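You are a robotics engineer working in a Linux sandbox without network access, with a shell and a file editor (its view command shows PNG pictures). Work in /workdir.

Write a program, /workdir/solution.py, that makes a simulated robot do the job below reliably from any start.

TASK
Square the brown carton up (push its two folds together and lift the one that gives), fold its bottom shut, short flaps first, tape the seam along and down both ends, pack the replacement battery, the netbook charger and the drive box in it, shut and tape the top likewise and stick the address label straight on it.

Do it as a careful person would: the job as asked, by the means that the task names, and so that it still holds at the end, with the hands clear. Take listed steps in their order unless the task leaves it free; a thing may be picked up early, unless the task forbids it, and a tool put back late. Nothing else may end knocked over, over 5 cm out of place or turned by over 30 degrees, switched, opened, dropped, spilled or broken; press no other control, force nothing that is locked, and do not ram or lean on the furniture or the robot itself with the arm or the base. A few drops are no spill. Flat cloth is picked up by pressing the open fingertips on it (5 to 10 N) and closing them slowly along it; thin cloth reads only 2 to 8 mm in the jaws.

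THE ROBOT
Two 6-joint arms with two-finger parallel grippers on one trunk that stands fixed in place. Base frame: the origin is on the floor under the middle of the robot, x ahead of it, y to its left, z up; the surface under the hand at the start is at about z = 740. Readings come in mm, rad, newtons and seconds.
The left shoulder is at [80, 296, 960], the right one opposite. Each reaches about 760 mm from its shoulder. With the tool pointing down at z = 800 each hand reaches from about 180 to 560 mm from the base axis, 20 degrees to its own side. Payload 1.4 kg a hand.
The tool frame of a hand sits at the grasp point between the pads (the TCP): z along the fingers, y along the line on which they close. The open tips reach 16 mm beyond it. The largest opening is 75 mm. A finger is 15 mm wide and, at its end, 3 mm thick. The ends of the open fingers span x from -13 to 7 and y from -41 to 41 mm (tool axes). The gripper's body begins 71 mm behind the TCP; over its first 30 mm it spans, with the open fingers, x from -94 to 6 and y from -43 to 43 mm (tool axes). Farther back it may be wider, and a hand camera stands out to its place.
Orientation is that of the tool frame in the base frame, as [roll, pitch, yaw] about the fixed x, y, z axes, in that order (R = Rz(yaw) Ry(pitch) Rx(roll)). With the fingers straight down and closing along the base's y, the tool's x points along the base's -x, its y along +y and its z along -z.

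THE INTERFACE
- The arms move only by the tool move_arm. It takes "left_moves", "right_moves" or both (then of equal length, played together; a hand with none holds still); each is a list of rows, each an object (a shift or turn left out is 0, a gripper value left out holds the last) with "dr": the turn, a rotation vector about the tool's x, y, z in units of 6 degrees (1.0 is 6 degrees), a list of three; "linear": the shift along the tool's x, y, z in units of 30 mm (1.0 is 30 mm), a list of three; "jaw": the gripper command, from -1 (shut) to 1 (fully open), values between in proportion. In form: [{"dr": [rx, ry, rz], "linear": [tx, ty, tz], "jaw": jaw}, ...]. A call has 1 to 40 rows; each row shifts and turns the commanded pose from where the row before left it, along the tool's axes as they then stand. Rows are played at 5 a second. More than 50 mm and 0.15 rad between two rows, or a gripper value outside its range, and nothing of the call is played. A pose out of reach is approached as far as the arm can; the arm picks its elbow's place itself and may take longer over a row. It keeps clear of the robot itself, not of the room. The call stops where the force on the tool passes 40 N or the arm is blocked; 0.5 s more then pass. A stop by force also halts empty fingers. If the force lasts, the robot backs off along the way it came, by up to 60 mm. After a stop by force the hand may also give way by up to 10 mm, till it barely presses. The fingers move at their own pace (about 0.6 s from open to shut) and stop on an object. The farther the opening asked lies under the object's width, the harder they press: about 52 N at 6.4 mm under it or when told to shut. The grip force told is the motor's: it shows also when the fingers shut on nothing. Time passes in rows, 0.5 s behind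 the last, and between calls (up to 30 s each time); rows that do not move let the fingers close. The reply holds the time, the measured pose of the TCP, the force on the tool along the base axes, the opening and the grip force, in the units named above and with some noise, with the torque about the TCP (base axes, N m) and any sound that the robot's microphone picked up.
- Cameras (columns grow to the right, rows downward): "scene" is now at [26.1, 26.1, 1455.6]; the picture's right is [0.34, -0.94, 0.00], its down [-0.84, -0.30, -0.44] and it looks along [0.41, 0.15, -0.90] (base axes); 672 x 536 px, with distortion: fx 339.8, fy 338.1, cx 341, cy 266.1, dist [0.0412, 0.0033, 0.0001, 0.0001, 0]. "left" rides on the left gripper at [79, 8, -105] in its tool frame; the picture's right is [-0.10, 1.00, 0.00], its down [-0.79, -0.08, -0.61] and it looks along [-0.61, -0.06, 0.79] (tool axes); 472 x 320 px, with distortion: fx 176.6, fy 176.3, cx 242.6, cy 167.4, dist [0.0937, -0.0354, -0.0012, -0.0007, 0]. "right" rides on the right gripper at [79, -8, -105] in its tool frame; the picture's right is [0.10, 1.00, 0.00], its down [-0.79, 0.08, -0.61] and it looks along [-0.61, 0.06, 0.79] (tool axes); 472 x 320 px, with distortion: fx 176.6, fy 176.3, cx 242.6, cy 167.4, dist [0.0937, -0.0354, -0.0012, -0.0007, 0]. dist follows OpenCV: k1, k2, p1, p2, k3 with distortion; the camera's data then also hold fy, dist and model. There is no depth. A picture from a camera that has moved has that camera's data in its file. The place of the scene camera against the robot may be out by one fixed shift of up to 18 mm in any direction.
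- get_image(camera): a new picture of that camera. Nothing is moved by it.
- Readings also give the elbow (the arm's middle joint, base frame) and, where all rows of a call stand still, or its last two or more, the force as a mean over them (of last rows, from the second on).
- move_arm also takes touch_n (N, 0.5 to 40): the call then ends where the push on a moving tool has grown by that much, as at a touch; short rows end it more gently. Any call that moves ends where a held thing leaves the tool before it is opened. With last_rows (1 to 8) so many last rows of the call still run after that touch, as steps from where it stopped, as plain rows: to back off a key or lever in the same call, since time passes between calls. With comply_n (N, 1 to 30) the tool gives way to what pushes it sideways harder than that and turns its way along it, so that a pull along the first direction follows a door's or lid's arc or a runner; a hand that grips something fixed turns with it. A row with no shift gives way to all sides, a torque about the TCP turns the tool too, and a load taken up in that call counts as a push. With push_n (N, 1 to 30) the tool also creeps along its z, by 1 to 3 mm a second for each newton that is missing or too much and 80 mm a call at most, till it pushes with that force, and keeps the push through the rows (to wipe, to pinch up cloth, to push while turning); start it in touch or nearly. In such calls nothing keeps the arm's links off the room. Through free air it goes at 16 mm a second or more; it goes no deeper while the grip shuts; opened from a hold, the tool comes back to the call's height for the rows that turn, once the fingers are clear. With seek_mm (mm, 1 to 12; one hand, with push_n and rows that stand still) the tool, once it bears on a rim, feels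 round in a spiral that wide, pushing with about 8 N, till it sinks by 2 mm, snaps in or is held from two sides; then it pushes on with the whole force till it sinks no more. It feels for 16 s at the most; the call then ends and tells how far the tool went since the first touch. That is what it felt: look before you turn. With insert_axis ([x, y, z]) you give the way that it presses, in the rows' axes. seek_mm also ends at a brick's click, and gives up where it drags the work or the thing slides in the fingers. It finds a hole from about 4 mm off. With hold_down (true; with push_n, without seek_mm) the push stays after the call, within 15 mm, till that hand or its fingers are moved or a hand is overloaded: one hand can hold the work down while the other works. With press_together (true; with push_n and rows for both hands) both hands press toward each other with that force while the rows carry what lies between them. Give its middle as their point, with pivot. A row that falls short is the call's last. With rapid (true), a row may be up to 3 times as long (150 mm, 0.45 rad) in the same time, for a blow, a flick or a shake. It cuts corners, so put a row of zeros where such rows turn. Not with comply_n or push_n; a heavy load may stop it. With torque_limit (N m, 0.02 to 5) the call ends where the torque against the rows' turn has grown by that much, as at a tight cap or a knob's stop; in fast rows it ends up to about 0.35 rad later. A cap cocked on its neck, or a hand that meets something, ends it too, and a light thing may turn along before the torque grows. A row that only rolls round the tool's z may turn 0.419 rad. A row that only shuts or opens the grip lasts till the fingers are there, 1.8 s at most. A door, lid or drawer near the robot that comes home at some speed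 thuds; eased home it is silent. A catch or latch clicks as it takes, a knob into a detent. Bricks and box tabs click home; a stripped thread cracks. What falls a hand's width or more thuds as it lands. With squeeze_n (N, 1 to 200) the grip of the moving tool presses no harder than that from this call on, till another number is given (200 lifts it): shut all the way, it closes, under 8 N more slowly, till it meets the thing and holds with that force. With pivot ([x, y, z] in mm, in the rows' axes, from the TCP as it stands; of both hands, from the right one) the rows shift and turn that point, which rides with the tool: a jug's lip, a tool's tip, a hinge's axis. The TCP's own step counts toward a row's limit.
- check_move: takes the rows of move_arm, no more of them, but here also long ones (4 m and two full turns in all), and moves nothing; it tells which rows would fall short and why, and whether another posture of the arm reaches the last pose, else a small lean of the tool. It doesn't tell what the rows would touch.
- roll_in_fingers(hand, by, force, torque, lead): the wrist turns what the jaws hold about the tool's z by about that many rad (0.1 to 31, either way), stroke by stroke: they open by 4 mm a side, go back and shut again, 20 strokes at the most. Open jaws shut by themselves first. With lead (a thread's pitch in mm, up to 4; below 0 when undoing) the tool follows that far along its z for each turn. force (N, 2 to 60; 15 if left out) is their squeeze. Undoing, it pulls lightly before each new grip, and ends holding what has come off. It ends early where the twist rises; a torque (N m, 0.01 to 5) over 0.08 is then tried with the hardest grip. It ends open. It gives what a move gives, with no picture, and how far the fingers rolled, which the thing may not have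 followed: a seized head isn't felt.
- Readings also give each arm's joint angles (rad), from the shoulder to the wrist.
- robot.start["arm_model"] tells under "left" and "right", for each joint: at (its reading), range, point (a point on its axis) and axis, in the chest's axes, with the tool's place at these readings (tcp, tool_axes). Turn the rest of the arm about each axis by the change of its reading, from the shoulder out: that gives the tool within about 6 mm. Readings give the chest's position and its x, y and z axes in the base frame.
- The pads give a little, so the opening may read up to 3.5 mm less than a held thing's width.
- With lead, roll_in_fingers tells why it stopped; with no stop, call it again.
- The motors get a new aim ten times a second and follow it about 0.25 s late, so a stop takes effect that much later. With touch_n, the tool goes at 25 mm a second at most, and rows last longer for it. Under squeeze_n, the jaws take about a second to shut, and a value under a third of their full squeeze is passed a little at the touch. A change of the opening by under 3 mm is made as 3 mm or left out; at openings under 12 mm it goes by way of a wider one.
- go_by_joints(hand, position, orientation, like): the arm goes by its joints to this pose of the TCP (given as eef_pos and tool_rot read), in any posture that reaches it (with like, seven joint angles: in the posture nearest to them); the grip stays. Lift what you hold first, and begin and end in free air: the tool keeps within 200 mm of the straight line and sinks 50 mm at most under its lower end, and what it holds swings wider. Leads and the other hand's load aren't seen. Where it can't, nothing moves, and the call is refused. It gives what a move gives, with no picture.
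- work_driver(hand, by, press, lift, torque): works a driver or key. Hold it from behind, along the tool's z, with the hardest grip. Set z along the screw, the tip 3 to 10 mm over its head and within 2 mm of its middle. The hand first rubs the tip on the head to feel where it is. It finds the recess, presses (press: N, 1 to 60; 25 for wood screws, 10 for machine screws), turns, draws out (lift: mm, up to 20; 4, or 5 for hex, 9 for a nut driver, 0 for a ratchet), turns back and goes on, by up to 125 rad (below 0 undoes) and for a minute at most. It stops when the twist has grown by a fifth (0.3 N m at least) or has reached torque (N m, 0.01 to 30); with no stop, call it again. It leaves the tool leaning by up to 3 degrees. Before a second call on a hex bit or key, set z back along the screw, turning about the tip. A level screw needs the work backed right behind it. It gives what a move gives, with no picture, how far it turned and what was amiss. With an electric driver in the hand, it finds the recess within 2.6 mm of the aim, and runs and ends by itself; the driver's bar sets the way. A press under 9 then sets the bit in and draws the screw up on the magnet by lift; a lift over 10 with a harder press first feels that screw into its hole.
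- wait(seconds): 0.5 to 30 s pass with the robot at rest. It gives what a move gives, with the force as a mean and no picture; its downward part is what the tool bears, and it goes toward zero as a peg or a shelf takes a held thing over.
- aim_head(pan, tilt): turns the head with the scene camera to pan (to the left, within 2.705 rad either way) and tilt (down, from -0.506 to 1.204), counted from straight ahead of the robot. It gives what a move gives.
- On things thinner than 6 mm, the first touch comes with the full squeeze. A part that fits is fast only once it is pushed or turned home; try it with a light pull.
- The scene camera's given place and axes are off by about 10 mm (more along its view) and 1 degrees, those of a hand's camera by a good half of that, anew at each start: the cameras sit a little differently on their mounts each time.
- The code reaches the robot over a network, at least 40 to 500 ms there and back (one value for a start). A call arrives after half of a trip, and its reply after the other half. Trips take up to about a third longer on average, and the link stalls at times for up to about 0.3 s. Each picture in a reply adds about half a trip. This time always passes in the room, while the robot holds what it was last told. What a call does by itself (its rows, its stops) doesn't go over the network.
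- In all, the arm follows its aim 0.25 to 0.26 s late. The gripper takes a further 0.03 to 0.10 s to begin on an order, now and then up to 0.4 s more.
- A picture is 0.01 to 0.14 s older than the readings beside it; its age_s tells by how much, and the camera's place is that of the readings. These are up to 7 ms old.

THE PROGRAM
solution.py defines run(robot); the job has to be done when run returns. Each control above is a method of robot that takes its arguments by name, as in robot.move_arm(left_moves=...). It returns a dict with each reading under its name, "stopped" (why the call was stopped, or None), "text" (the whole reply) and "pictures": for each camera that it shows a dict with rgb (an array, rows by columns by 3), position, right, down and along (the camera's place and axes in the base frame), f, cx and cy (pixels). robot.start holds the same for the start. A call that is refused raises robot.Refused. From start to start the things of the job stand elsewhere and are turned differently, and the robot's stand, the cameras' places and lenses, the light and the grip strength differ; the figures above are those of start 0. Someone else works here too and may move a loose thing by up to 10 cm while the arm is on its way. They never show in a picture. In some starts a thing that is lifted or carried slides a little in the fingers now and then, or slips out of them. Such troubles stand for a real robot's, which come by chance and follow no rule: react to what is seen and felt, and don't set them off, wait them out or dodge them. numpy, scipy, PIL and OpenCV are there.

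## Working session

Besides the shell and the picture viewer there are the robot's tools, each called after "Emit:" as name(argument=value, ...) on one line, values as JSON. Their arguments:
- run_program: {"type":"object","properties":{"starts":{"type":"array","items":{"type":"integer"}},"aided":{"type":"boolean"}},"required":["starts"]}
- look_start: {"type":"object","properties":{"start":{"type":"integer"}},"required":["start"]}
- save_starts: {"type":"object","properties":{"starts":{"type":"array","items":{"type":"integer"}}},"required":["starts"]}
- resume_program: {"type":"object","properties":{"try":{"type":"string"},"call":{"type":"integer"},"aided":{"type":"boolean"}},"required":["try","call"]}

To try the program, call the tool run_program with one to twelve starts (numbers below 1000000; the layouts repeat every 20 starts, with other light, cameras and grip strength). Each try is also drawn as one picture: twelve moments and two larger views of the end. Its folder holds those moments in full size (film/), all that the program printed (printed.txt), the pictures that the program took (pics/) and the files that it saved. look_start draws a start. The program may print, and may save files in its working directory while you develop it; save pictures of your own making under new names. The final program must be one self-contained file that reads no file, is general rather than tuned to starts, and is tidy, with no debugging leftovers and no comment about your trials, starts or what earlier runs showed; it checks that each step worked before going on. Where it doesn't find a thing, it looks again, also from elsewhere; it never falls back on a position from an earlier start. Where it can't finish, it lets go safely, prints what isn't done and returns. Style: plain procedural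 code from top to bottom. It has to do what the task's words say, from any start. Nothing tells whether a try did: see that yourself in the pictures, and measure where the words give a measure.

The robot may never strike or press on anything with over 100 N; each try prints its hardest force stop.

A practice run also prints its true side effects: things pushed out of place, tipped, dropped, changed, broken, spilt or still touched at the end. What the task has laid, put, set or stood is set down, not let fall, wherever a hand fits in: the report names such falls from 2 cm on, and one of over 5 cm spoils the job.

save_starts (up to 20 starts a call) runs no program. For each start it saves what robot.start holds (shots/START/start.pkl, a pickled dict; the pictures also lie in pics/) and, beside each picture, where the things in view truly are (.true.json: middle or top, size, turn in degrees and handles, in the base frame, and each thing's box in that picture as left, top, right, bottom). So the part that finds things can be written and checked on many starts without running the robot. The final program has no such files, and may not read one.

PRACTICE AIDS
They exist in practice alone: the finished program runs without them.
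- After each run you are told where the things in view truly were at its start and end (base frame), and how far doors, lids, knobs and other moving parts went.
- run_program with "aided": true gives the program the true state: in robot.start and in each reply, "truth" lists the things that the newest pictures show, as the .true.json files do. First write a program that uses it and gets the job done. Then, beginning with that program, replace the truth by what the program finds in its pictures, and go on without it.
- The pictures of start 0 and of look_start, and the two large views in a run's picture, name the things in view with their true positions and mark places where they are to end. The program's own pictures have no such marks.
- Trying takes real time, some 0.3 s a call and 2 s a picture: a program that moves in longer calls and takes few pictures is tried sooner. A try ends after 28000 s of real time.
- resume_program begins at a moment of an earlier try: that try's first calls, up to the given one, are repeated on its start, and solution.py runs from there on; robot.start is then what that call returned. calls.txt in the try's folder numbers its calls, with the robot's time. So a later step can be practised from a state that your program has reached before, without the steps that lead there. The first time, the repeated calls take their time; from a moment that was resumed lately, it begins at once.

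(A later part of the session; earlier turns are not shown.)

```bash
cd /workdir && wc -l src/*.py && ls
```

```text
    10 src/cam0.py
    84 src/debug.py
    89 src/edge0.py
   239 src/fold.py
   303 src/handle.py
   119 src/kin.py
   158 src/label.py
   115 src/main.py
   243 src/motion.py
    81 src/motion0.py
   139 src/pack.py
   169 src/room.py
   237 src/square.py
   144 src/survey.py
   181 src/tape.py
   110 src/things.py
    96 src/tip.py
   222 src/vision.py
  2739 total
alldry.sh
biases.py
cal0.py
cal1.py
cal2.py
dev.py
dry.py
ed.py
exp
jumps.py
last.sh
lay.py
layouts.py
leads.txt
log.txt
mk.sh
montage.py
off.py
parts.txt
pics
rect.py
runs
scan1.py
scan10.py
scan11.py
scan2.py
scan3.py
scan4.py
scan5.py
scan6.py
scan7.py
scan8.py
scan9.py
shots
show.sh
solution.py
src
src_old
src_old2
start0
t1.py
t10.py
t11.py
t12.py
t13.py
t14.py
t15.py
t16.py
t17.py
t18.py
t19.py
t2.py
t20.py
t21.py
t22.py
t23.py
t24.py
t25.py
t26.py
t27.py
t28.py
t29.py
t3.py
t4.py
t40.py
t41.py
t42.py
t43.py
t44.py
t45.py
t46.py
t47.py
t5.py
t50.py
t51.py
t52.py
t53.py
t6.py
t7.py
t8.py
t9.py
tmp
tr.py
vo.py
```

```bash
cd /workdir && cat src/motion.py src/things.py
```

```text
# ---------------------------------------------------------------- moving the soft arms

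STICTION = np.radians([0.35, 0.3, 0.38, 1.1, 0.88, 0.85])    # how far a joint's aim must lead it
GEAR_DRAG = np.radians([0, 0.15, 0.13, 0.3, 0.3, 0])         # and how much farther for each N m that it bears
LAG = vec(0, 0, 0, 1.1, 1.1, 1.1)                            # the wrist trails by this many rows
STIFFNESS = vec(80, 80, 80, 10, 10, 10)                      # N m / rad
FLEX = np.radians([0, 0.03, 0, 0.8, 0.8, 0.8])               # rad / N m, not seen by the readings

TIP = vec(0, 0, 16)                                          # between the fingertips, in the tool's axes
HAND_MIDDLE = vec(-38, 0, -110)

bot = SimpleNamespace(robot=None, reply=None, arms={}, scene_cal=np.zeros(6), table=None)


class Trouble(Exception):
    """A step of the job did not work."""


def call(name, **args):
    reply = getattr(bot.robot, name)(**args)
    take_readings(reply)
    return reply


def take_readings(reply):
    if "left_eef_pos" not in reply:
        return
    bot.reply = reply
    for arm in bot.arms.values():
        p = np.array(reply[arm.side + "_eef_pos"])
        R = Rot.from_euler("xyz", reply[arm.side + "_tool_rot"]).as_matrix()
        told = np.array(reply[arm.side + "_joint angles"])[[0, 1, 3, 4, 5, 6]]
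        solved = inverse(arm.side, p, R)[0]
        arm.q = (told + solved) / 2 if np.abs(told - solved).max() < 0.006 else told
        arm.width = reply[arm.side + "_gripper_width"]
        arm.force = np.array(reply[arm.side + "_ft_force"])


def connect(robot):
    bot.robot = robot
    bot.arms = {side: SimpleNamespace(side=side, bias=np.zeros(6), drive=np.zeros(6), cal=np.zeros(15),
                                      load=None, held=None, holds=(), push=np.zeros(3), point=TIP, jaw=75.0) for side in SIDES}
    take_readings(robot.start)
    for arm in bot.arms.values():
        arm.aim = forward(arm.side, arm.q)[:2]
        arm.goal = pose_of(arm)
    return bot.arms["left"], bot.arms["right"]


def joint_torques(arm, q, force, at):
    """Torques that a force at a tool point puts on the joints."""
    p, R, pts, axes = forward(arm.side, q)
    return (np.cross((p + R @ at)[..., None, :] - pts, force) * axes).sum(-1) / 1000


def outer_torques(arm, q, push):
    """Torques on the joints from what the hand carries and from what it pushes on."""
    torques = joint_torques(arm, q, -push, arm.point) if push.any() else np.zeros(6)
    return torques + joint_torques(arm, q, -Z * arm.load[0], arm.load[1]) if arm.load else torques


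def flex(arm, q, push=None):
    own_weight = joint_torques(arm, q, -Z * 9.0, HAND_MIDDLE)
    return FLEX * (own_weight + outer_torques(arm, q, arm.push if push is None else push))


def true_pose(side, q, cal):
    p, R = forward(side, q + cal[:6])[:2]
    return p + cal[6:9], R


def pose_of(arm):
    """Where the hand truly is."""
    return true_pose(arm.side, arm.q + flex(arm, arm.q), arm.cal)


def joints_for(arm, p, R, push=None):
    """The readings at which the hand truly has this pose, and their distance from the limits."""
    q, margin = inverse(arm.side, p - arm.cal[6:9], R)
    q = q - arm.cal[:6] - flex(arm, q, push)
    return q, np.minimum(np.where(margin > 0, margin + 0.1, margin), np.minimum(q - JOINT_LO, JOINT_HI - q).min(-1))


def extra_aim(arm, q, push):
    """How far the aim must lie off the joints to bear the load and to push with a force."""
    return -outer_torques(arm, q, push) / STIFFNESS


def stiction(arm, q, push):
    p, R, pts, axes = forward(arm.side, q)
    weights = ((10, pts[2], 2), (8, pts[3], 3), (9, p + R @ HAND_MIDDLE, 6))
    own = sum((np.cross(at - pts, -Z * newtons) * axes).sum(-1) / 1000 * (np.arange(6) < joints) for newtons, at, joints in weights)
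    return STICTION + GEAR_DRAG * np.abs(own + outer_torques(arm, q, push))


def pose_at(arm, q):
    q = np.clip(q, JOINT_LO + 0.012, JOINT_HI - 0.012)
    q[2] = max(q[2], 0.36)
    return forward(arm.side, q)[:2]


def aims_for(arm, path, push):
    """For each pose of a path: the aim that makes up for load, friction and lag, the way each joint is driven, and an aim that just bears the load."""
    pushes = [arm.push + (push - arm.push) * min(1, (i + 1) / min(4, len(path))) for i in range(len(path))]
    qs = np.array([joints_for(arm, p, R, force)[0] for (p, R), force in zip(path, pushes)])
    drive, last, aims = arm.drive.copy(), arm.q, []
    speed = np.diff(np.vstack([qs[:1], qs, qs[-1:]]), axis=0)
    for i, q in enumerate(qs):
        moving = np.abs(q - last) > 0.0017
        drive = np.where(moving, np.clip(drive + np.sign(q - last), -1, 1), drive)
        drive = np.where(~moving & (np.abs(drive) < 1) & (drive != arm.drive), np.sign(drive - arm.drive), drive)
        last = np.where(moving, q, last)
        bearing = q + arm.bias + extra_aim(arm, q, pushes[i])
        aims.append((pose_at(arm, bearing + drive * stiction(arm, q, pushes[i]) + LAG * (speed[i] + speed[i + 1]) / 2), drive, pose_at(arm, bearing)))
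    return aims


def row_count(a, b):
    return int(max(1, np.ceil(np.linalg.norm(b[0] - a[0]) / 48), np.ceil(np.linalg.norm(rotvec(a[1].T @ b[1])) / 0.145)))


def blend(a, b, u):
    return a[0] + (b[0] - a[0]) * u, a[1] @ Rot.from_rotvec(rotvec(a[1].T @ b[1]) * u).as_matrix()


def row_between(a, b, jaw):
    return {"linear": (a[1].T @ (b[0] - a[0]) / 30).tolist(),
            "dr": (np.degrees(rotvec(a[1].T @ b[1])) / 6).tolist(), "jaw": float(np.clip(jaw / 37.5 - 1, -1, 1))}


def take_aim(arm, known):
    """Start afresh from where the hand is. Where the robot's aim is unknown, or the hand sags under a load, it is set anew."""
    arm.bias, arm.drive, arm.push = np.zeros(6), np.zeros(6), np.zeros(3)
    arm.aim = forward(arm.side, arm.q + extra_aim(arm, arm.q, arm.push))[:2]
    if arm.load or not known:
        with suppress(bot.robot.Refused):
            call("go_by_joints", hand=arm.side, position=arm.aim[0].tolist(), orientation=Rot.from_matrix(arm.aim[1]).as_euler("xyz").tolist())
    arm.goal = pose_of(arm)


def add_rows(rows, arms, aims, jaws):
    parts = max(row_count(arm.aim, aim) for arm, aim in zip(arms, aims))
    for arm, aim, jaw in zip(arms, aims, jaws):
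        poses = [blend(arm.aim, aim, k / parts) for k in range(parts + 1)]
        rows.setdefault(arm.side + "_moves", []).extend(row_between(a, b, jaw) for a, b in zip(poses, poses[1:]))
        arm.aim = aim


def learn_bias(arm, q_before, aim, drive):
    """Keep what a move has shown of how far the aim must lie off the joints."""
    lead, band = inverse(arm.side, *aim)[0] - arm.q - extra_aim(arm, arm.q, arm.push), stiction(arm, arm.q, arm.push)
    driven = ((arm.q - q_before) * drive > 0.002) | ((joints_for(arm, *arm.goal)[0] - arm.q) * drive > 0.002)
    arm.bias = np.where(driven, lead - drive * band, np.clip(arm.bias, lead - band, lead + band))


def follow(*moves, learn=True, rest=1, ramp=None, slack=False, **options):
    """Move hands along paths of true poses, a pose a row. Each move is (arm, path) or (arm, path, push). Tells why they stopped, if they did.

    The jaws go from the width ramp to their own. The robot takes an arm that ends far from its aim for blocked,
    so with slack, or under a load, a call ends with an aim that leaves the joints to their friction."""
    n = max(len(m[1]) for m in moves) + rest
    arms = [m[0] for m in moves]
    before, plans, rows = [arm.q for arm in arms], [], {}
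    slack = slack or any(arm.load for arm in arms)
    for arm, path, *push in moves:
        push = np.array(push[0], float) if push else arm.push
        plans.append(aims_for(arm, list(path) + [path[-1]] * (n - len(path)), push))
        arm.goal, arm.push = path[-1], push
    for i, steps in enumerate(zip(*plans)):
        jaws = [arm.jaw if ramp is None else np.interp(i, [-1, n - 1 - rest], [ramp, arm.jaw]) for arm in arms]
        add_rows(rows, arms, [step[0] for step in steps], jaws)
        if i < n - 1 and len(rows[arms[0].side + "_moves"]) < 31:
            continue
        if slack:
            for k in (0, 0, 2):
                add_rows(rows, arms, [step[k] for step in steps], jaws)
        reply, rows = call("move_arm", **rows, **options), {}; leadlog(arms,reply)
        stopped = reply["stopped"] or next((reply[key] for key in reply if "out of reach" in key), None)
        if stopped:
            for arm in bot.arms.values() if reply["stopped"] else arms:
                take_aim(arm, reply["stopped"])
            return stopped
    for arm, q, (aim, drive, _) in zip(arms, before, steps):
        arm.drive = drive * (not slack)
        if learn:
            learn_bias(arm, q, aim, drive)
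    return None


def eased(n):
    u = np.arange(1, n + 1) / n
    return u * u * (3 - 2 * u) * 0.6 + u * 0.4


def line(a, b, step=20.0):
    """Poses from a to b, about step mm (or step / 300 rad) apart."""
    size = max(np.linalg.norm(b[0] - a[0]), 300 * np.linalg.norm(rotvec(a[1].T @ b[1])))
    return [blend(a, b, u) for u in eased(int(np.ceil(size / step)) + 1)]


def swing(arm, a, b, step=0.07):
    """Poses from a to b with the joints turning evenly."""
    qa, qb = (inverse(arm.side, p - arm.cal[6:9], R)[0] for p, R in (a, b))
    size = max(np.abs(qb - qa).max(), np.linalg.norm(b[0] - a[0]) / 350)
    poses = [forward(arm.side, qa + (qb - qa) * u)[:2] for u in eased(int(np.ceil(size / step)) + 1)]
    return [(p + arm.cal[6:9], R) for p, R in poses]


def miss(arm):
    p, R = pose_of(arm)
    return np.linalg.norm(p - arm.goal[0]) + 60 * np.linalg.norm(rotvec(R.T @ arm.goal[1]))


def settle(*arms, within=2.0):
    """Correct hands until they are at their goals. What is learnt from a hand that does not come nearer is dropped: it touches something."""
    before = [(arm.bias, miss(arm)) for arm in arms]
    for _ in range(4):
        off = [arm for arm in arms if miss(arm) > within]
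        if not off:
            break
        follow(*[(arm, [arm.goal]) for arm in off], rest=2)
    for arm, (bias, was) in zip(arms, before):
        if miss(arm) > max(within, was * 0.8):
            arm.bias = bias


def go(arm, p, R=None, step=20.0, push=None, **options):
    path = line(arm.goal, (np.array(p, float), arm.goal[1] if R is None else R), step)
    return follow((arm, path) if push is None else (arm, path, push), **options)


def set_jaw(arm, width, **options):
    arm.jaw = width
    return call("move_arm", **{arm.side + "_moves": [row_between(arm.aim, arm.aim, width)] * 2}, **options)


def felt(arm):
    """The force with which the hand pushes at its working point, from how far its joints lag their aims."""
    lead = inverse(arm.side, *arm.aim)[0] - arm.q - arm.bias - extra_aim(arm, arm.q, np.zeros(3))
    lead = lead - arm.drive * stiction(arm, arm.q, arm.push)
    per_newton = np.column_stack([joint_torques(arm, arm.q, e, arm.point) for e in np.eye(3)]) / STIFFNESS[:, None]
    return np.linalg.lstsq(per_newton, lead, rcond=None)[0]

# ---------------------------------------------------------------- the things of the job
# A thing has a state (x, y, turn in degrees, then any angles of its own) and a model: a list of parts, or a
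# function of those angles that gives one. A part is a box with rounded upright edges and a kind of look.

TABLE = 740.0
DARK, WHITE, CARD, RED, BLUE, PAPER, ROLL, UNSEEN = range(8)
HALF = vec(113, 73, 45.5)       # half the squared carton: along the seam, across it, along its walls
FLAP = 70.0
ITEMS = ("battery", "charger", "drive box")
things = {}


def part(middle, half, kind, bevel=0.5, axes=np.eye(3)):
    return np.array(middle, float), axes, np.array(half, float), kind, bevel


MODELS = {
    "battery": [part((0, 0, 9), (93.5, 22.6, 8.4), DARK, 2)],
    "charger": [part((0, 0, 14), (45.5, 19.5, 12.6), DARK, 4)],
    "drive box": [part((0, 0, 11), (50, 28, 11), BLUE)],
    "feeder": [part((0, 5, 36.2), (60, 56, 36.2), DARK, 3), part((0, -25.2, 75), (38.4, 57.5, 0.2), WHITE)],
    "gun": [part((35.4, 9, 29.4), (53.4, 53.4, 24.4), ROLL, 53.4), part((35.2, 9.1, 54.4), (37.3, 37.3, 0.5), RED, 37.3),
            part((-89.2, -18, 29.9), (64.6, 10.1, 14.3), RED, 5), part((141, -50.3, 28), (11.7, 11.7, 27.5), DARK, 11.7),
            part((110, -33, 28), (28, 22, 27), UNSEEN, 15), part((-15, -5, 3), (30, 30, 3), UNSEEN, 10)],
    "leaflet": [part((0, -28, 133), (210, 149, 1), PAPER, 0.5, turn(X, 63))],
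    "carton": [part((140.8, 0, 6.3), (109.8, 116.2, 5.8), CARD), part((-39.6, 0, 3.7), (70.7, 114.6, 3.5), CARD),
               part((30, 79.5, 12), (2.9, 33, 0.1), DARK), part((30, -80, 12), (2.9, 33, 0.1), DARK)],
}


def flap_axes(inward, angle):
    """The way a flap points when it is folded in by an angle, and the way it moves on."""
    c, s = np.cos(np.radians(angle)), np.sin(np.radians(angle))
    return Z * c + inward * s, inward * c - Z * s


DIM = vec(4, 111.5, 71.5, 67, 108, 72, 71, 70, 113)


def hinges(rim):
    """Middle and inward direction of the hinges of the two short and the two long upper flaps."""
    return [(Z * (rim - DIM[0]) - way * DIM[1], way, 0) for way in (X, -X)] + [(Z * rim - way * DIM[2], way, 0) for way in (Y, -Y)]


def standing(state):
    """The opened carton on end: state is the height of its rim, the angles of its upper flaps and its skew."""
    rim, skew, parts = state[0], turn(Z, -state[5]), []
    for k, (hinge, inward, _) in enumerate(hinges(rim)):
        hinge, inward = (hinge, skew @ inward) if k < 2 else (skew @ hinge, inward)
        wall = 2 * (hinge[2] - rim + HALF[2])
        panels = [(hinge, *flap_axes(inward, state[1 + k]), DIM[5 + k // 2], DIM[3 + k // 2]), (hinge, -Z, inward, wall, DIM[7 + k // 2]),
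                  (hinge - Z * wall, -Z, inward, DIM[5 + k // 2], DIM[3 + k // 2])]
        parts += [part(start + along * length / 2, (length / 2, half, 1.5), CARD, axes=axes_of(along, np.cross(face, along), face))
                  for start, along, face, length, half in panels[:2 + int(rim > 120)]]
    return parts


def lying(state):
    """The same carton on its side, with the flaps of its state toward -y and the middle of its lowest wall as its place."""
    shift, over = turn(Z, -state[5]) @ Y * 71.5 + Y * 1.5 - Z * (state[0] - HALF[2]), turn(X, 90)
    return [(over @ (middle + shift), over @ axes, *rest) for middle, axes, *rest in standing(state)]


def taped(rim):
    return standing([rim, 90, 90, 90, 90, 0])


def new_thing(name, *state, model=None):
    things[name] = SimpleNamespace(name=name, state=vec(*state), model=model or MODELS[name])
    return things[name]


def frame_of(state):
    """The place on the table and the axes that a state stands for."""
    return state[..., :3] * vec(1, 1, 0) + Z * TABLE, about(2, np.radians(state[..., 2]))


def placed(state, pose):
    """A pose that is given in the frame of a state, in the base frame."""
    origin, axes = frame_of(state)
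    return origin + apply(axes, pose[0]), axes @ pose[1]


def placed_balls(state, balls):
    origin, axes = frame_of(state)
    return with_radii(origin[..., None, :] + balls[:, :3] @ back(axes), balls[:, 3])


def with_radii(middles, radii):
    return np.concatenate([middles, np.broadcast_to(np.asarray(radii)[:, None], middles.shape[:-1] + (1,))], -1)


def parts_of(thing, state=None):
    state = thing.state if state is None else state
    origin, axes = frame_of(state)
    model = thing.model(state[3:]) if callable(thing.model) else thing.model
    return [(origin + axes @ middle, axes @ own, *rest) for middle, own, *rest in model]


def balls_of(parts, spacing=28):
    """Points all over the surface of some parts, as balls without a radius."""
    balls = []
    for middle, axes, half, _, bevel in parts:
        grid = np.stack(np.meshgrid(*[np.linspace(-1, 1, int(2 * h / spacing) + 2) for h in half]), -1).reshape(-1, 3)
        grid = grid[np.abs(grid).max(1) == 1] * half
        core = np.clip(grid[:, :2], bevel - half[:2], half[:2] - bevel)
        grid[:, :2] = core + (grid[:, :2] - core) * (bevel / np.maximum(size(grid[:, :2] - core), bevel))[:, None]
        balls.append(np.c_[middle + grid @ axes.T, np.zeros(len(grid))])
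    return np.vstack(balls)
```

```bash
cd /workdir && cat src/room.py src/survey.py
```

```text
# ---------------------------------------------------------------- keeping clear of things

HAND = np.array([(-12, 22, -86, 26), (-12, -22, -86, 26), (-72, 22, -86, 26), (-72, -22, -86, 26), (-44, 0, -125, 36),
                 (20, 0, -128, 10), (48, 0, -124, 10), (90, 0, -112, 21)], float)     # balls: tool x, y, z, radius
FINGER = np.array([(0, 2, 10, 6), (-4, 3, -3, 8), (-10, 5, -20, 12), (-16, 8, -38, 16), (-10, 14, -58, 17),
                   (-40, 10, -60, 15)], float)
CHEST = part((0, 0, 800), (163, 435, 63), UNSEEN)
SHOULDERS = np.array([(52, 300, 957, 71), (52, -300, 957, 71)], float)
NECK = part((0, 0, 1200), (45, 45, 300), UNSEEN, 30)
PARKED = vec(-0.95, 0.0, 1.25, 1.2, np.pi / 2, 0)
NOBODY = np.array([[0, 0, -999, 1.0]])


def hand_balls(jaw, holds=()):
    """Balls that cover the fingers (the first twelve), what they hold and the hand, in the tool's axes."""
    finger = FINGER + vec(0, jaw / 2, 0, 0)
    return np.vstack([finger, finger * vec(1, -1, 1, 1), np.reshape(holds, (-1, 4)), HAND])


def balls_at(pose, balls):
    return with_radii(pose[0][..., None, :] + balls[:, :3] @ back(pose[1]), balls[:, 3])


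def body(arm, q, jaw=None, holds=None):
    """The balls of the hand, and then those of the arm."""
    p, R, pts, axes = forward(arm.side, q + arm.cal[:6])
    hand = hand_balls(arm.jaw if jaw is None else jaw, arm.holds if holds is None else holds)
    shoulder, elbow, wrist, knuckle = (pts[..., i, :] for i in (1, 2, 3, 4))
    along = (245 * (wrist - elbow) + 60 * np.cross(axes[..., 2, :], wrist - elbow)) / (245 ** 2 + 60 ** 2)
    links = [knuckle, knuckle + axes[..., 4, :] * (50 if arm.side == "left" else -50), elbow]
    links += [wrist - along * d for d in range(0, 251, 50)] + [elbow + (shoulder - elbow) * u for u in (0.25, 0.5)]
    middles = np.concatenate([p[..., None, :] + hand[:, :3] @ back(R), np.stack(links, -2)], -2) + arm.cal[6:9]
    return with_radii(middles, np.r_[hand[:, 3], 40, 36, 55, [42] * 6, 45, 45])


def corner_gap(a, b):
    return np.where((a > 0) & (b > 0), np.sqrt(a * a + b * b), np.maximum(a, b))


def box_gap(balls, box):
    """Each ball's distance from a part."""
    x, y, z = np.moveaxis(np.abs((balls[..., :3] - box[0]) @ box[1]) - box[2], -1, 0)
    return corner_gap(corner_gap(x + box[4], y + box[4]) - box[4], z) - balls[..., 3]


def ball_gap(a, b):
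    """Each of the balls a's distance from the nearest of the balls b."""
    square = (a[..., :3] ** 2).sum(-1)[..., None] + (b[..., :3] ** 2).sum(-1)[..., None, :] - 2 * a[..., :3] @ back(b[..., :3])
    return (np.sqrt(np.maximum(square, 0)) - b[..., None, :, 3]).min(-1) - a[..., 3]


def thing_gap(balls, thing, state=None):
    return np.min([box_gap(balls, piece) for piece in parts_of(thing, state)], axis=0)


def imagined(arm, **changes):
    return SimpleNamespace(**{**vars(arm), **changes})


def other(arm):
    return bot.arms["right" if arm.side == "left" else "left"]


def gaps(balls, partner=NOBODY, skip=()):
    """Each ball's distance from the table, the things on it, the trunk and the other arm."""
    gap = np.minimum(np.minimum(box_gap(balls, CHEST), box_gap(balls, NECK)), ball_gap(balls, partner) - 25)
    if "table" not in skip:
        gap = np.minimum(gap, balls[..., 2] - balls[..., 3] - TABLE)
    for thing in things.values():
        if thing.name not in skip:
            gap = np.minimum(gap, thing_gap(balls, thing))
    return gap


def trunk_gap(arm, q, jaw=None):
    """How far the arm is from where the robot, which goes by its readings, would take it for touching the trunk."""
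    jaw = arm.jaw if jaw is None else jaw
    balls = body(imagined(arm, cal=np.zeros(15)), q, jaw, [(-79, y, -60, 19) for y in (10 + jaw / 2, -10 - jaw / 2)])
    return np.minimum(box_gap(balls, CHEST).min(-1), ball_gap(balls[..., :24, :], SHOULDERS).min(-1))


def ease_of(arm, pose, touching=(), partner=None, jaw=None, without=()):
    """How comfortable poses are: the least of their clearance in mm and their joints' room.

    The fingers and what they hold may be at the things named in touching; those named in without don't count."""
    q, margin = joints_for(arm, *pose)
    ease = np.array(np.degrees(margin) * 1.5 - 50 * (margin < 0))
    balls = body(arm, q[margin >= 0], jaw)
    partner = body(other(arm), other(arm).q) if partner is None else partner
    near = 12 + len(arm.holds)
    gap = np.minimum(gaps(balls[:, :near], partner, touching + without).min(-1), gaps(balls[:, near:], partner, without).min(-1))
    ease[margin >= 0] = np.min([ease[margin >= 0], gap, trunk_gap(arm, q[margin >= 0], jaw) - 5], axis=0)
    return ease[()]


def pressing_ease(arm, pose, push):
    """How well the hand can push with a force: the robot refuses an aim that is near its chest or far from the hand."""
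    q = joints_for(arm, *pose)[0]
    aim = q + extra_aim(arm, q, push)
    return np.minimum(trunk_gap(arm, aim, 30), 45 + 4 * size(push) - size(forward(arm.side, aim)[0] - forward(arm.side, q)[0]))


def joint_steps(vias, step):
    """Joint angles along straight legs from via to via, about step rad apart."""
    legs = []
    for a, b in zip(vias, vias[1:]):
        length = np.abs((b - a) * vec(1.5, 1.5, 1.2, 1, 1, 0.7)).max()
        legs.append(a + (b - a) * eased(int(np.ceil(length / step)) + 1)[:, None])
    return np.vstack(legs)


def wrist_reach(q):
    """How far the wrist lies ahead of the shoulder's upright axis; the arm can't follow a pose across it."""
    return forward("left", q * vec(0, 1, 1, 1, 1, 1))[2][..., 4, 0] - 60


def route(arm, goal, want=30.0):
    """Joint angles along a way to the goal angles that keeps clear, or None."""
    start = joints_for(arm, *arm.goal)[0]
    partner = body(other(arm), other(arm).q)

    def clearance(q):
        return np.concatenate([gaps(body(arm, q), partner), trunk_gap(arm, q)[..., None]], -1)

    ends = [(q, clearance(q)) for q in (start, goal)]
    chance, up = np.random.default_rng(0), vec(0, -0.3, -0.1, 0.1, 0, 0)
    lowest = np.maximum(JOINT_LO + 0.1, vec(-9, -9, 0.45, -9, -9, -9))
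    least, best = np.inf, None
    for trial in range(600):
        if trial == 0:
            vias = []
        elif trial < 8:
            vias = [(start + goal) / 2 + up * trial / 2] if trial % 2 else [start + up * trial / 3, goal + up * trial / 3]
        elif trial % 3 == 2 and len(best) > 2:
            vias = [q + chance.normal(0, 0.12, 6) for q in best[1:-1]]
        else:
            vias = [start + (goal - start) * u + up * chance.uniform(0, 2) + chance.normal(0, min(0.15 + trial / 400, 0.7), 6)
                    for u in ((0.5,), (0.15, 0.85))[trial % 2]]
        vias = [start] + [np.clip(q, lowest, JOINT_HI - 0.1) for q in vias] + [goal]
        qs = joint_steps(vias, 0.09)
        allowed = np.minimum(*[gap - 3 + 25 * np.abs(qs - q).max(1)[:, None] for q, gap in ends])
        lack = max((np.minimum(allowed, want) - clearance(qs)).max(), 100 - wrist_reach(qs).min())
        if lack < least:
            least, best = lack, vias
        if least <= trial / 25 and least < want - 8:
            return joint_steps(best, 0.085)
    return None


def travel(arm, pose):
    """Take a hand through free air to a pose."""
    goal, margin = joints_for(arm, *pose)
    for _ in range(3):
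        qs = route(arm, goal) if margin > 0 else None
        if qs is None:
            raise Trouble("the %s arm finds no free way" % arm.side)
        stopped = follow((arm, list(zip(*true_pose(arm.side, qs + flex(arm, qs), arm.cal))), np.zeros(3)))
        if not stopped:
            return
        if bot.reply["stopped"]:
            break
    raise Trouble("the %s arm was stopped on its way: %s" % (arm.side, stopped))


def park(*arms):
    for arm in arms:
        if np.abs(arm.q - PARKED).max() > 0.15:
            travel(arm, true_pose(arm.side, PARKED, arm.cal))

# ---------------------------------------------------------------- getting to know the table and the arms

# Where each thing may lie at the start: the ranges of x and y, and the turns to try.
PLACES = {"leaflet": ((640, 950), (-80, 380), range(-102, -77, 3)),
          "feeder": ((450, 830), (-420, 120), range(-132, -47, 7)),
          "gun": ((280, 660), (-640, -160), range(-35, 46, 5)),
          "carton": ((180, 580), (-240, 200), range(-126, -53, 3)),
          "drive box": ((170, 730), (-300, 520), range(0, 180, 12)),
          "battery": ((170, 730), (-300, 520), range(0, 180, 6)),
          "charger": ((170, 730), (-300, 520), range(0, 180, 12))}
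MOUNT = {side: (vec(79, 8 * s, -105), axes_of(vec(-0.10 * s, 1, 0), vec(-0.79, -0.08 * s, -0.61), vec(-0.61, -0.06 * s, 0.79)))
         for side, s in zip(SIDES, (1, -1))}
APEXES = np.array([(5.5, 39.5, 16), (5.5, -39.5, 16)])       # the open fingertips as a hand's camera sees them
ARM_SPREAD = np.r_[np.radians([1, 1, 1.2, 3, 1.5, 1.5]), 8, 8, 6, 6, 6, 6, np.radians([0.7, 0.7, 0.7])]
SCENE_SPREAD = np.r_[13, 13, 13, np.radians([1, 1, 1])]
NUDGE_SPREAD = np.r_[0.7, 0.7, 0.7, np.radians([0.12, 0.12, 0.12])]


def find_all():
    """Find every thing in the scene picture, turning the head for those that don't show."""
    found = []
    for pan, tilt in ((0, 1.0), (0.35, 0.9), (-0.35, 0.9), (0, 0.75)):
        call("aim_head", pan=pan, tilt=tilt)
        view = look("scene")
        for name in [name for name in PLACES if name not in found]:
            thing = new_thing(name, 0, 0, 0)
            if search(view, thing, *PLACES[name]) > 0.42:
                adjust([view], [thing], [(thing.state, thing.state.copy(), 15.0)])
                found.append(name)
            else:
                del things[name]
        if len(found) == len(PLACES):
            if pan or tilt != 1.0:
                call("aim_head", pan=0, tilt=1.0)
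                view = look("scene")
            return view
    raise Trouble("not found: " + ", ".join(name for name in PLACES if name not in found))


def in_sight(arm, pose, targets):
    """Which targets the hand's camera sees from each pose, past the fingers, and how far away they are."""
    (p, R), (position, axes) = pose, MOUNT[arm.side]
    d = (targets - (p + R @ position)[..., None, :]) @ (R @ axes)
    u, v = np.abs(d[..., 0]) / np.maximum(d[..., 2], 1), d[..., 1] / np.maximum(d[..., 2], 1)
    return (u < 1.05) & (v > -0.75) & ((v < -0.05) | ((u > 0.35 + v * 1.1) & (v < 0.6))), size(d)


def survey_poses(arm, targets, count):
    """Poses that differ much in their joint angles and that all show many of the targets."""
    q = np.random.default_rng(1).uniform([-0.3, -0.1, 0.6, -0.3, 0.6, -1.8], [1.3, 1.1, 2.1, 1.4, 2.55, 1.8], (12000, 6))
    p, R = true_pose(arm.side, q, arm.cal)
    seen, far = in_sight(arm, (p, R), targets)
    worth = (seen * np.minimum(1, 330 / far)).sum(1) * (ease_of(arm, (p, R)) > 40) * (p[:, 2] > 850)
    best = np.argsort(-worth)[:250]
    chosen = [best[0]]
    while len(chosen) < count:
        apart = size((q[best, None] - q[chosen]) * vec(2, 2, 2, 1.5, 1.5, 0.7)).min(1)
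        chosen.append(best[np.argmax(apart * worth[best])])
    order = [chosen.pop(0)]
    while chosen:
        order.append(chosen.pop(int(np.argmin(size(q[chosen] - q[order[-1]])))))
    return list(zip(p[order], R[order]))


def align(view):
    """Nudge a hand's view so that the things lie where its picture has them."""
    (eye, axes), mask = camera_pose(view), open_pixels(view)
    sweep = np.radians(np.arange(-8, 8.1, 1.0))
    turns = np.stack(np.meshgrid(sweep, sweep, sweep[2::3]), -1).reshape(-1, 3) @ axes.T
    score = 0
    for thing in things.values():
        parts = parts_of(thing)
        points, outward, number = outline(parts, eye, max(p[2].max() for p in parts) / 5, other_parts(thing))
        points = eye + (points - eye) @ Rot.from_rotvec(turns).as_matrix()
        score = score + (contrast(view, (eye, axes), parts, points, outward, number, mask)[0]).sum(1)
    view.nudge[3:] = turns[np.argmax(score)]
    adjust([view], list(things.values()), [(view.nudge, view.nudge.copy(), vec(12, 12, 12, 0.04, 0.04, 0.04))], (8, 6, 4, 3))


def apex_pixels(view):
    return project(view, shifted((view.position, view.axes), bot.arms[view.camera].cal[9:]), APEXES)


def seen_apexes(views):
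    """Where several pictures of one hand's camera show its open fingertips."""
    bright = np.percentile([view.colours[..., 0] for view in views], 85, axis=0).astype(np.float32)
    found = []
    for at in apex_pixels(views[0]):
        grid = at + np.dstack(np.meshgrid(*[np.arange(-10, 10.1, 0.25)] * 2))
        patch = sample(bright, grid)
        labels = cv2.connectedComponents((patch < (patch.min() + np.median(patch[:40])) / 2).astype(np.uint8))[1]
        finger = grid[labels == labels[-1, patch[-1].argmin()]]
        found.append(finger[finger[:, 1] < finger[:, 1].min() + 3].mean(0))
    return np.array(found)


def calibrate(scene, series):
    """Work out the true places of the cameras, the hands and the things together, from a series of views by each hand."""
    views, shown = [scene] + sum(series, []), list(things.values())
    for view in views[1:]:
        align(view)
    free = [(bot.scene_cal, 0, SCENE_SPREAD)] + [(arm.cal, 0, ARM_SPREAD) for arm in bot.arms.values()]
    free += [(thing.state, thing.state.copy(), 30.0) for thing in shown] + [(view.nudge, 0, NUDGE_SPREAD) for view in views[1:]]
    adjust(views, shown, free, (4, 5, 4))
    apexes = np.array([seen_apexes(one) for one in series])
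    return adjust(views, shown, free, (4, 3), lambda: apexes - [apex_pixels(one[0]) for one in series])


def table_edges(view):
    """The x of the table's near edge and the y of its left edge, as far as the picture shows its wood."""
    pose, mask = camera_pose(view), open_pixels(view)
    xs, ys = np.arange(150, 620, 5.0), np.arange(600, -500, -5.0)
    pixels = project(view, pose, np.dstack(np.meshgrid(xs, ys, TABLE)))
    change = differ(sample(view.colours, pixels, 1), wood_colour(view, pose, mask))
    wood = (np.abs(change) < vec(0.6, 0.25, 0.12)).all(-1) & (sample(mask, pixels) > 0.99)
    wood = cv2.morphologyEx(wood.astype(np.uint8), cv2.MORPH_OPEN, np.ones((5, 5)))
    return np.percentile(xs[wood.argmax(1)[wood.any(1)]], 35), np.percentile(ys[wood.argmax(0)[wood.any(0)]], 65)


def on_table(points):
    """How far from the table's edges points lie."""
    return np.minimum(points[..., 0] - bot.table[0], bot.table[1] - points[..., 1])


def survey():
    new_thing("all", 0, 0, 0, model=[part((450, 0, 0), (400, 700, 85), UNSEEN), part((800, 150, 133), (190, 300, 133), UNSEEN)])
    park(*bot.arms.values())
    del things["all"]
    scene, series = find_all(), []
    targets = [parts_of(things[name])[0][0] for name in ITEMS + ("feeder", "gun")] * 2
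    origin, axes = frame_of(things["carton"].state)
    targets += [origin + axes @ vec(x, y, 5) for x in (-110, 250) for y in (-110, 110)]
    for arm in bot.arms.values():
        series.append([])
        for pose in survey_poses(arm, np.array(targets), 9):
            travel(arm, pose)
            series[-1].append(look(arm.side))
        park(arm)
    if np.median(calibrate(scene, series)) < 0.4:
        raise Trouble("the cameras' pictures don't agree")
    for arm in bot.arms.values():
        arm.goal, arm.bias = pose_of(arm), np.zeros(6)
    bot.table = table_edges(scene)
```

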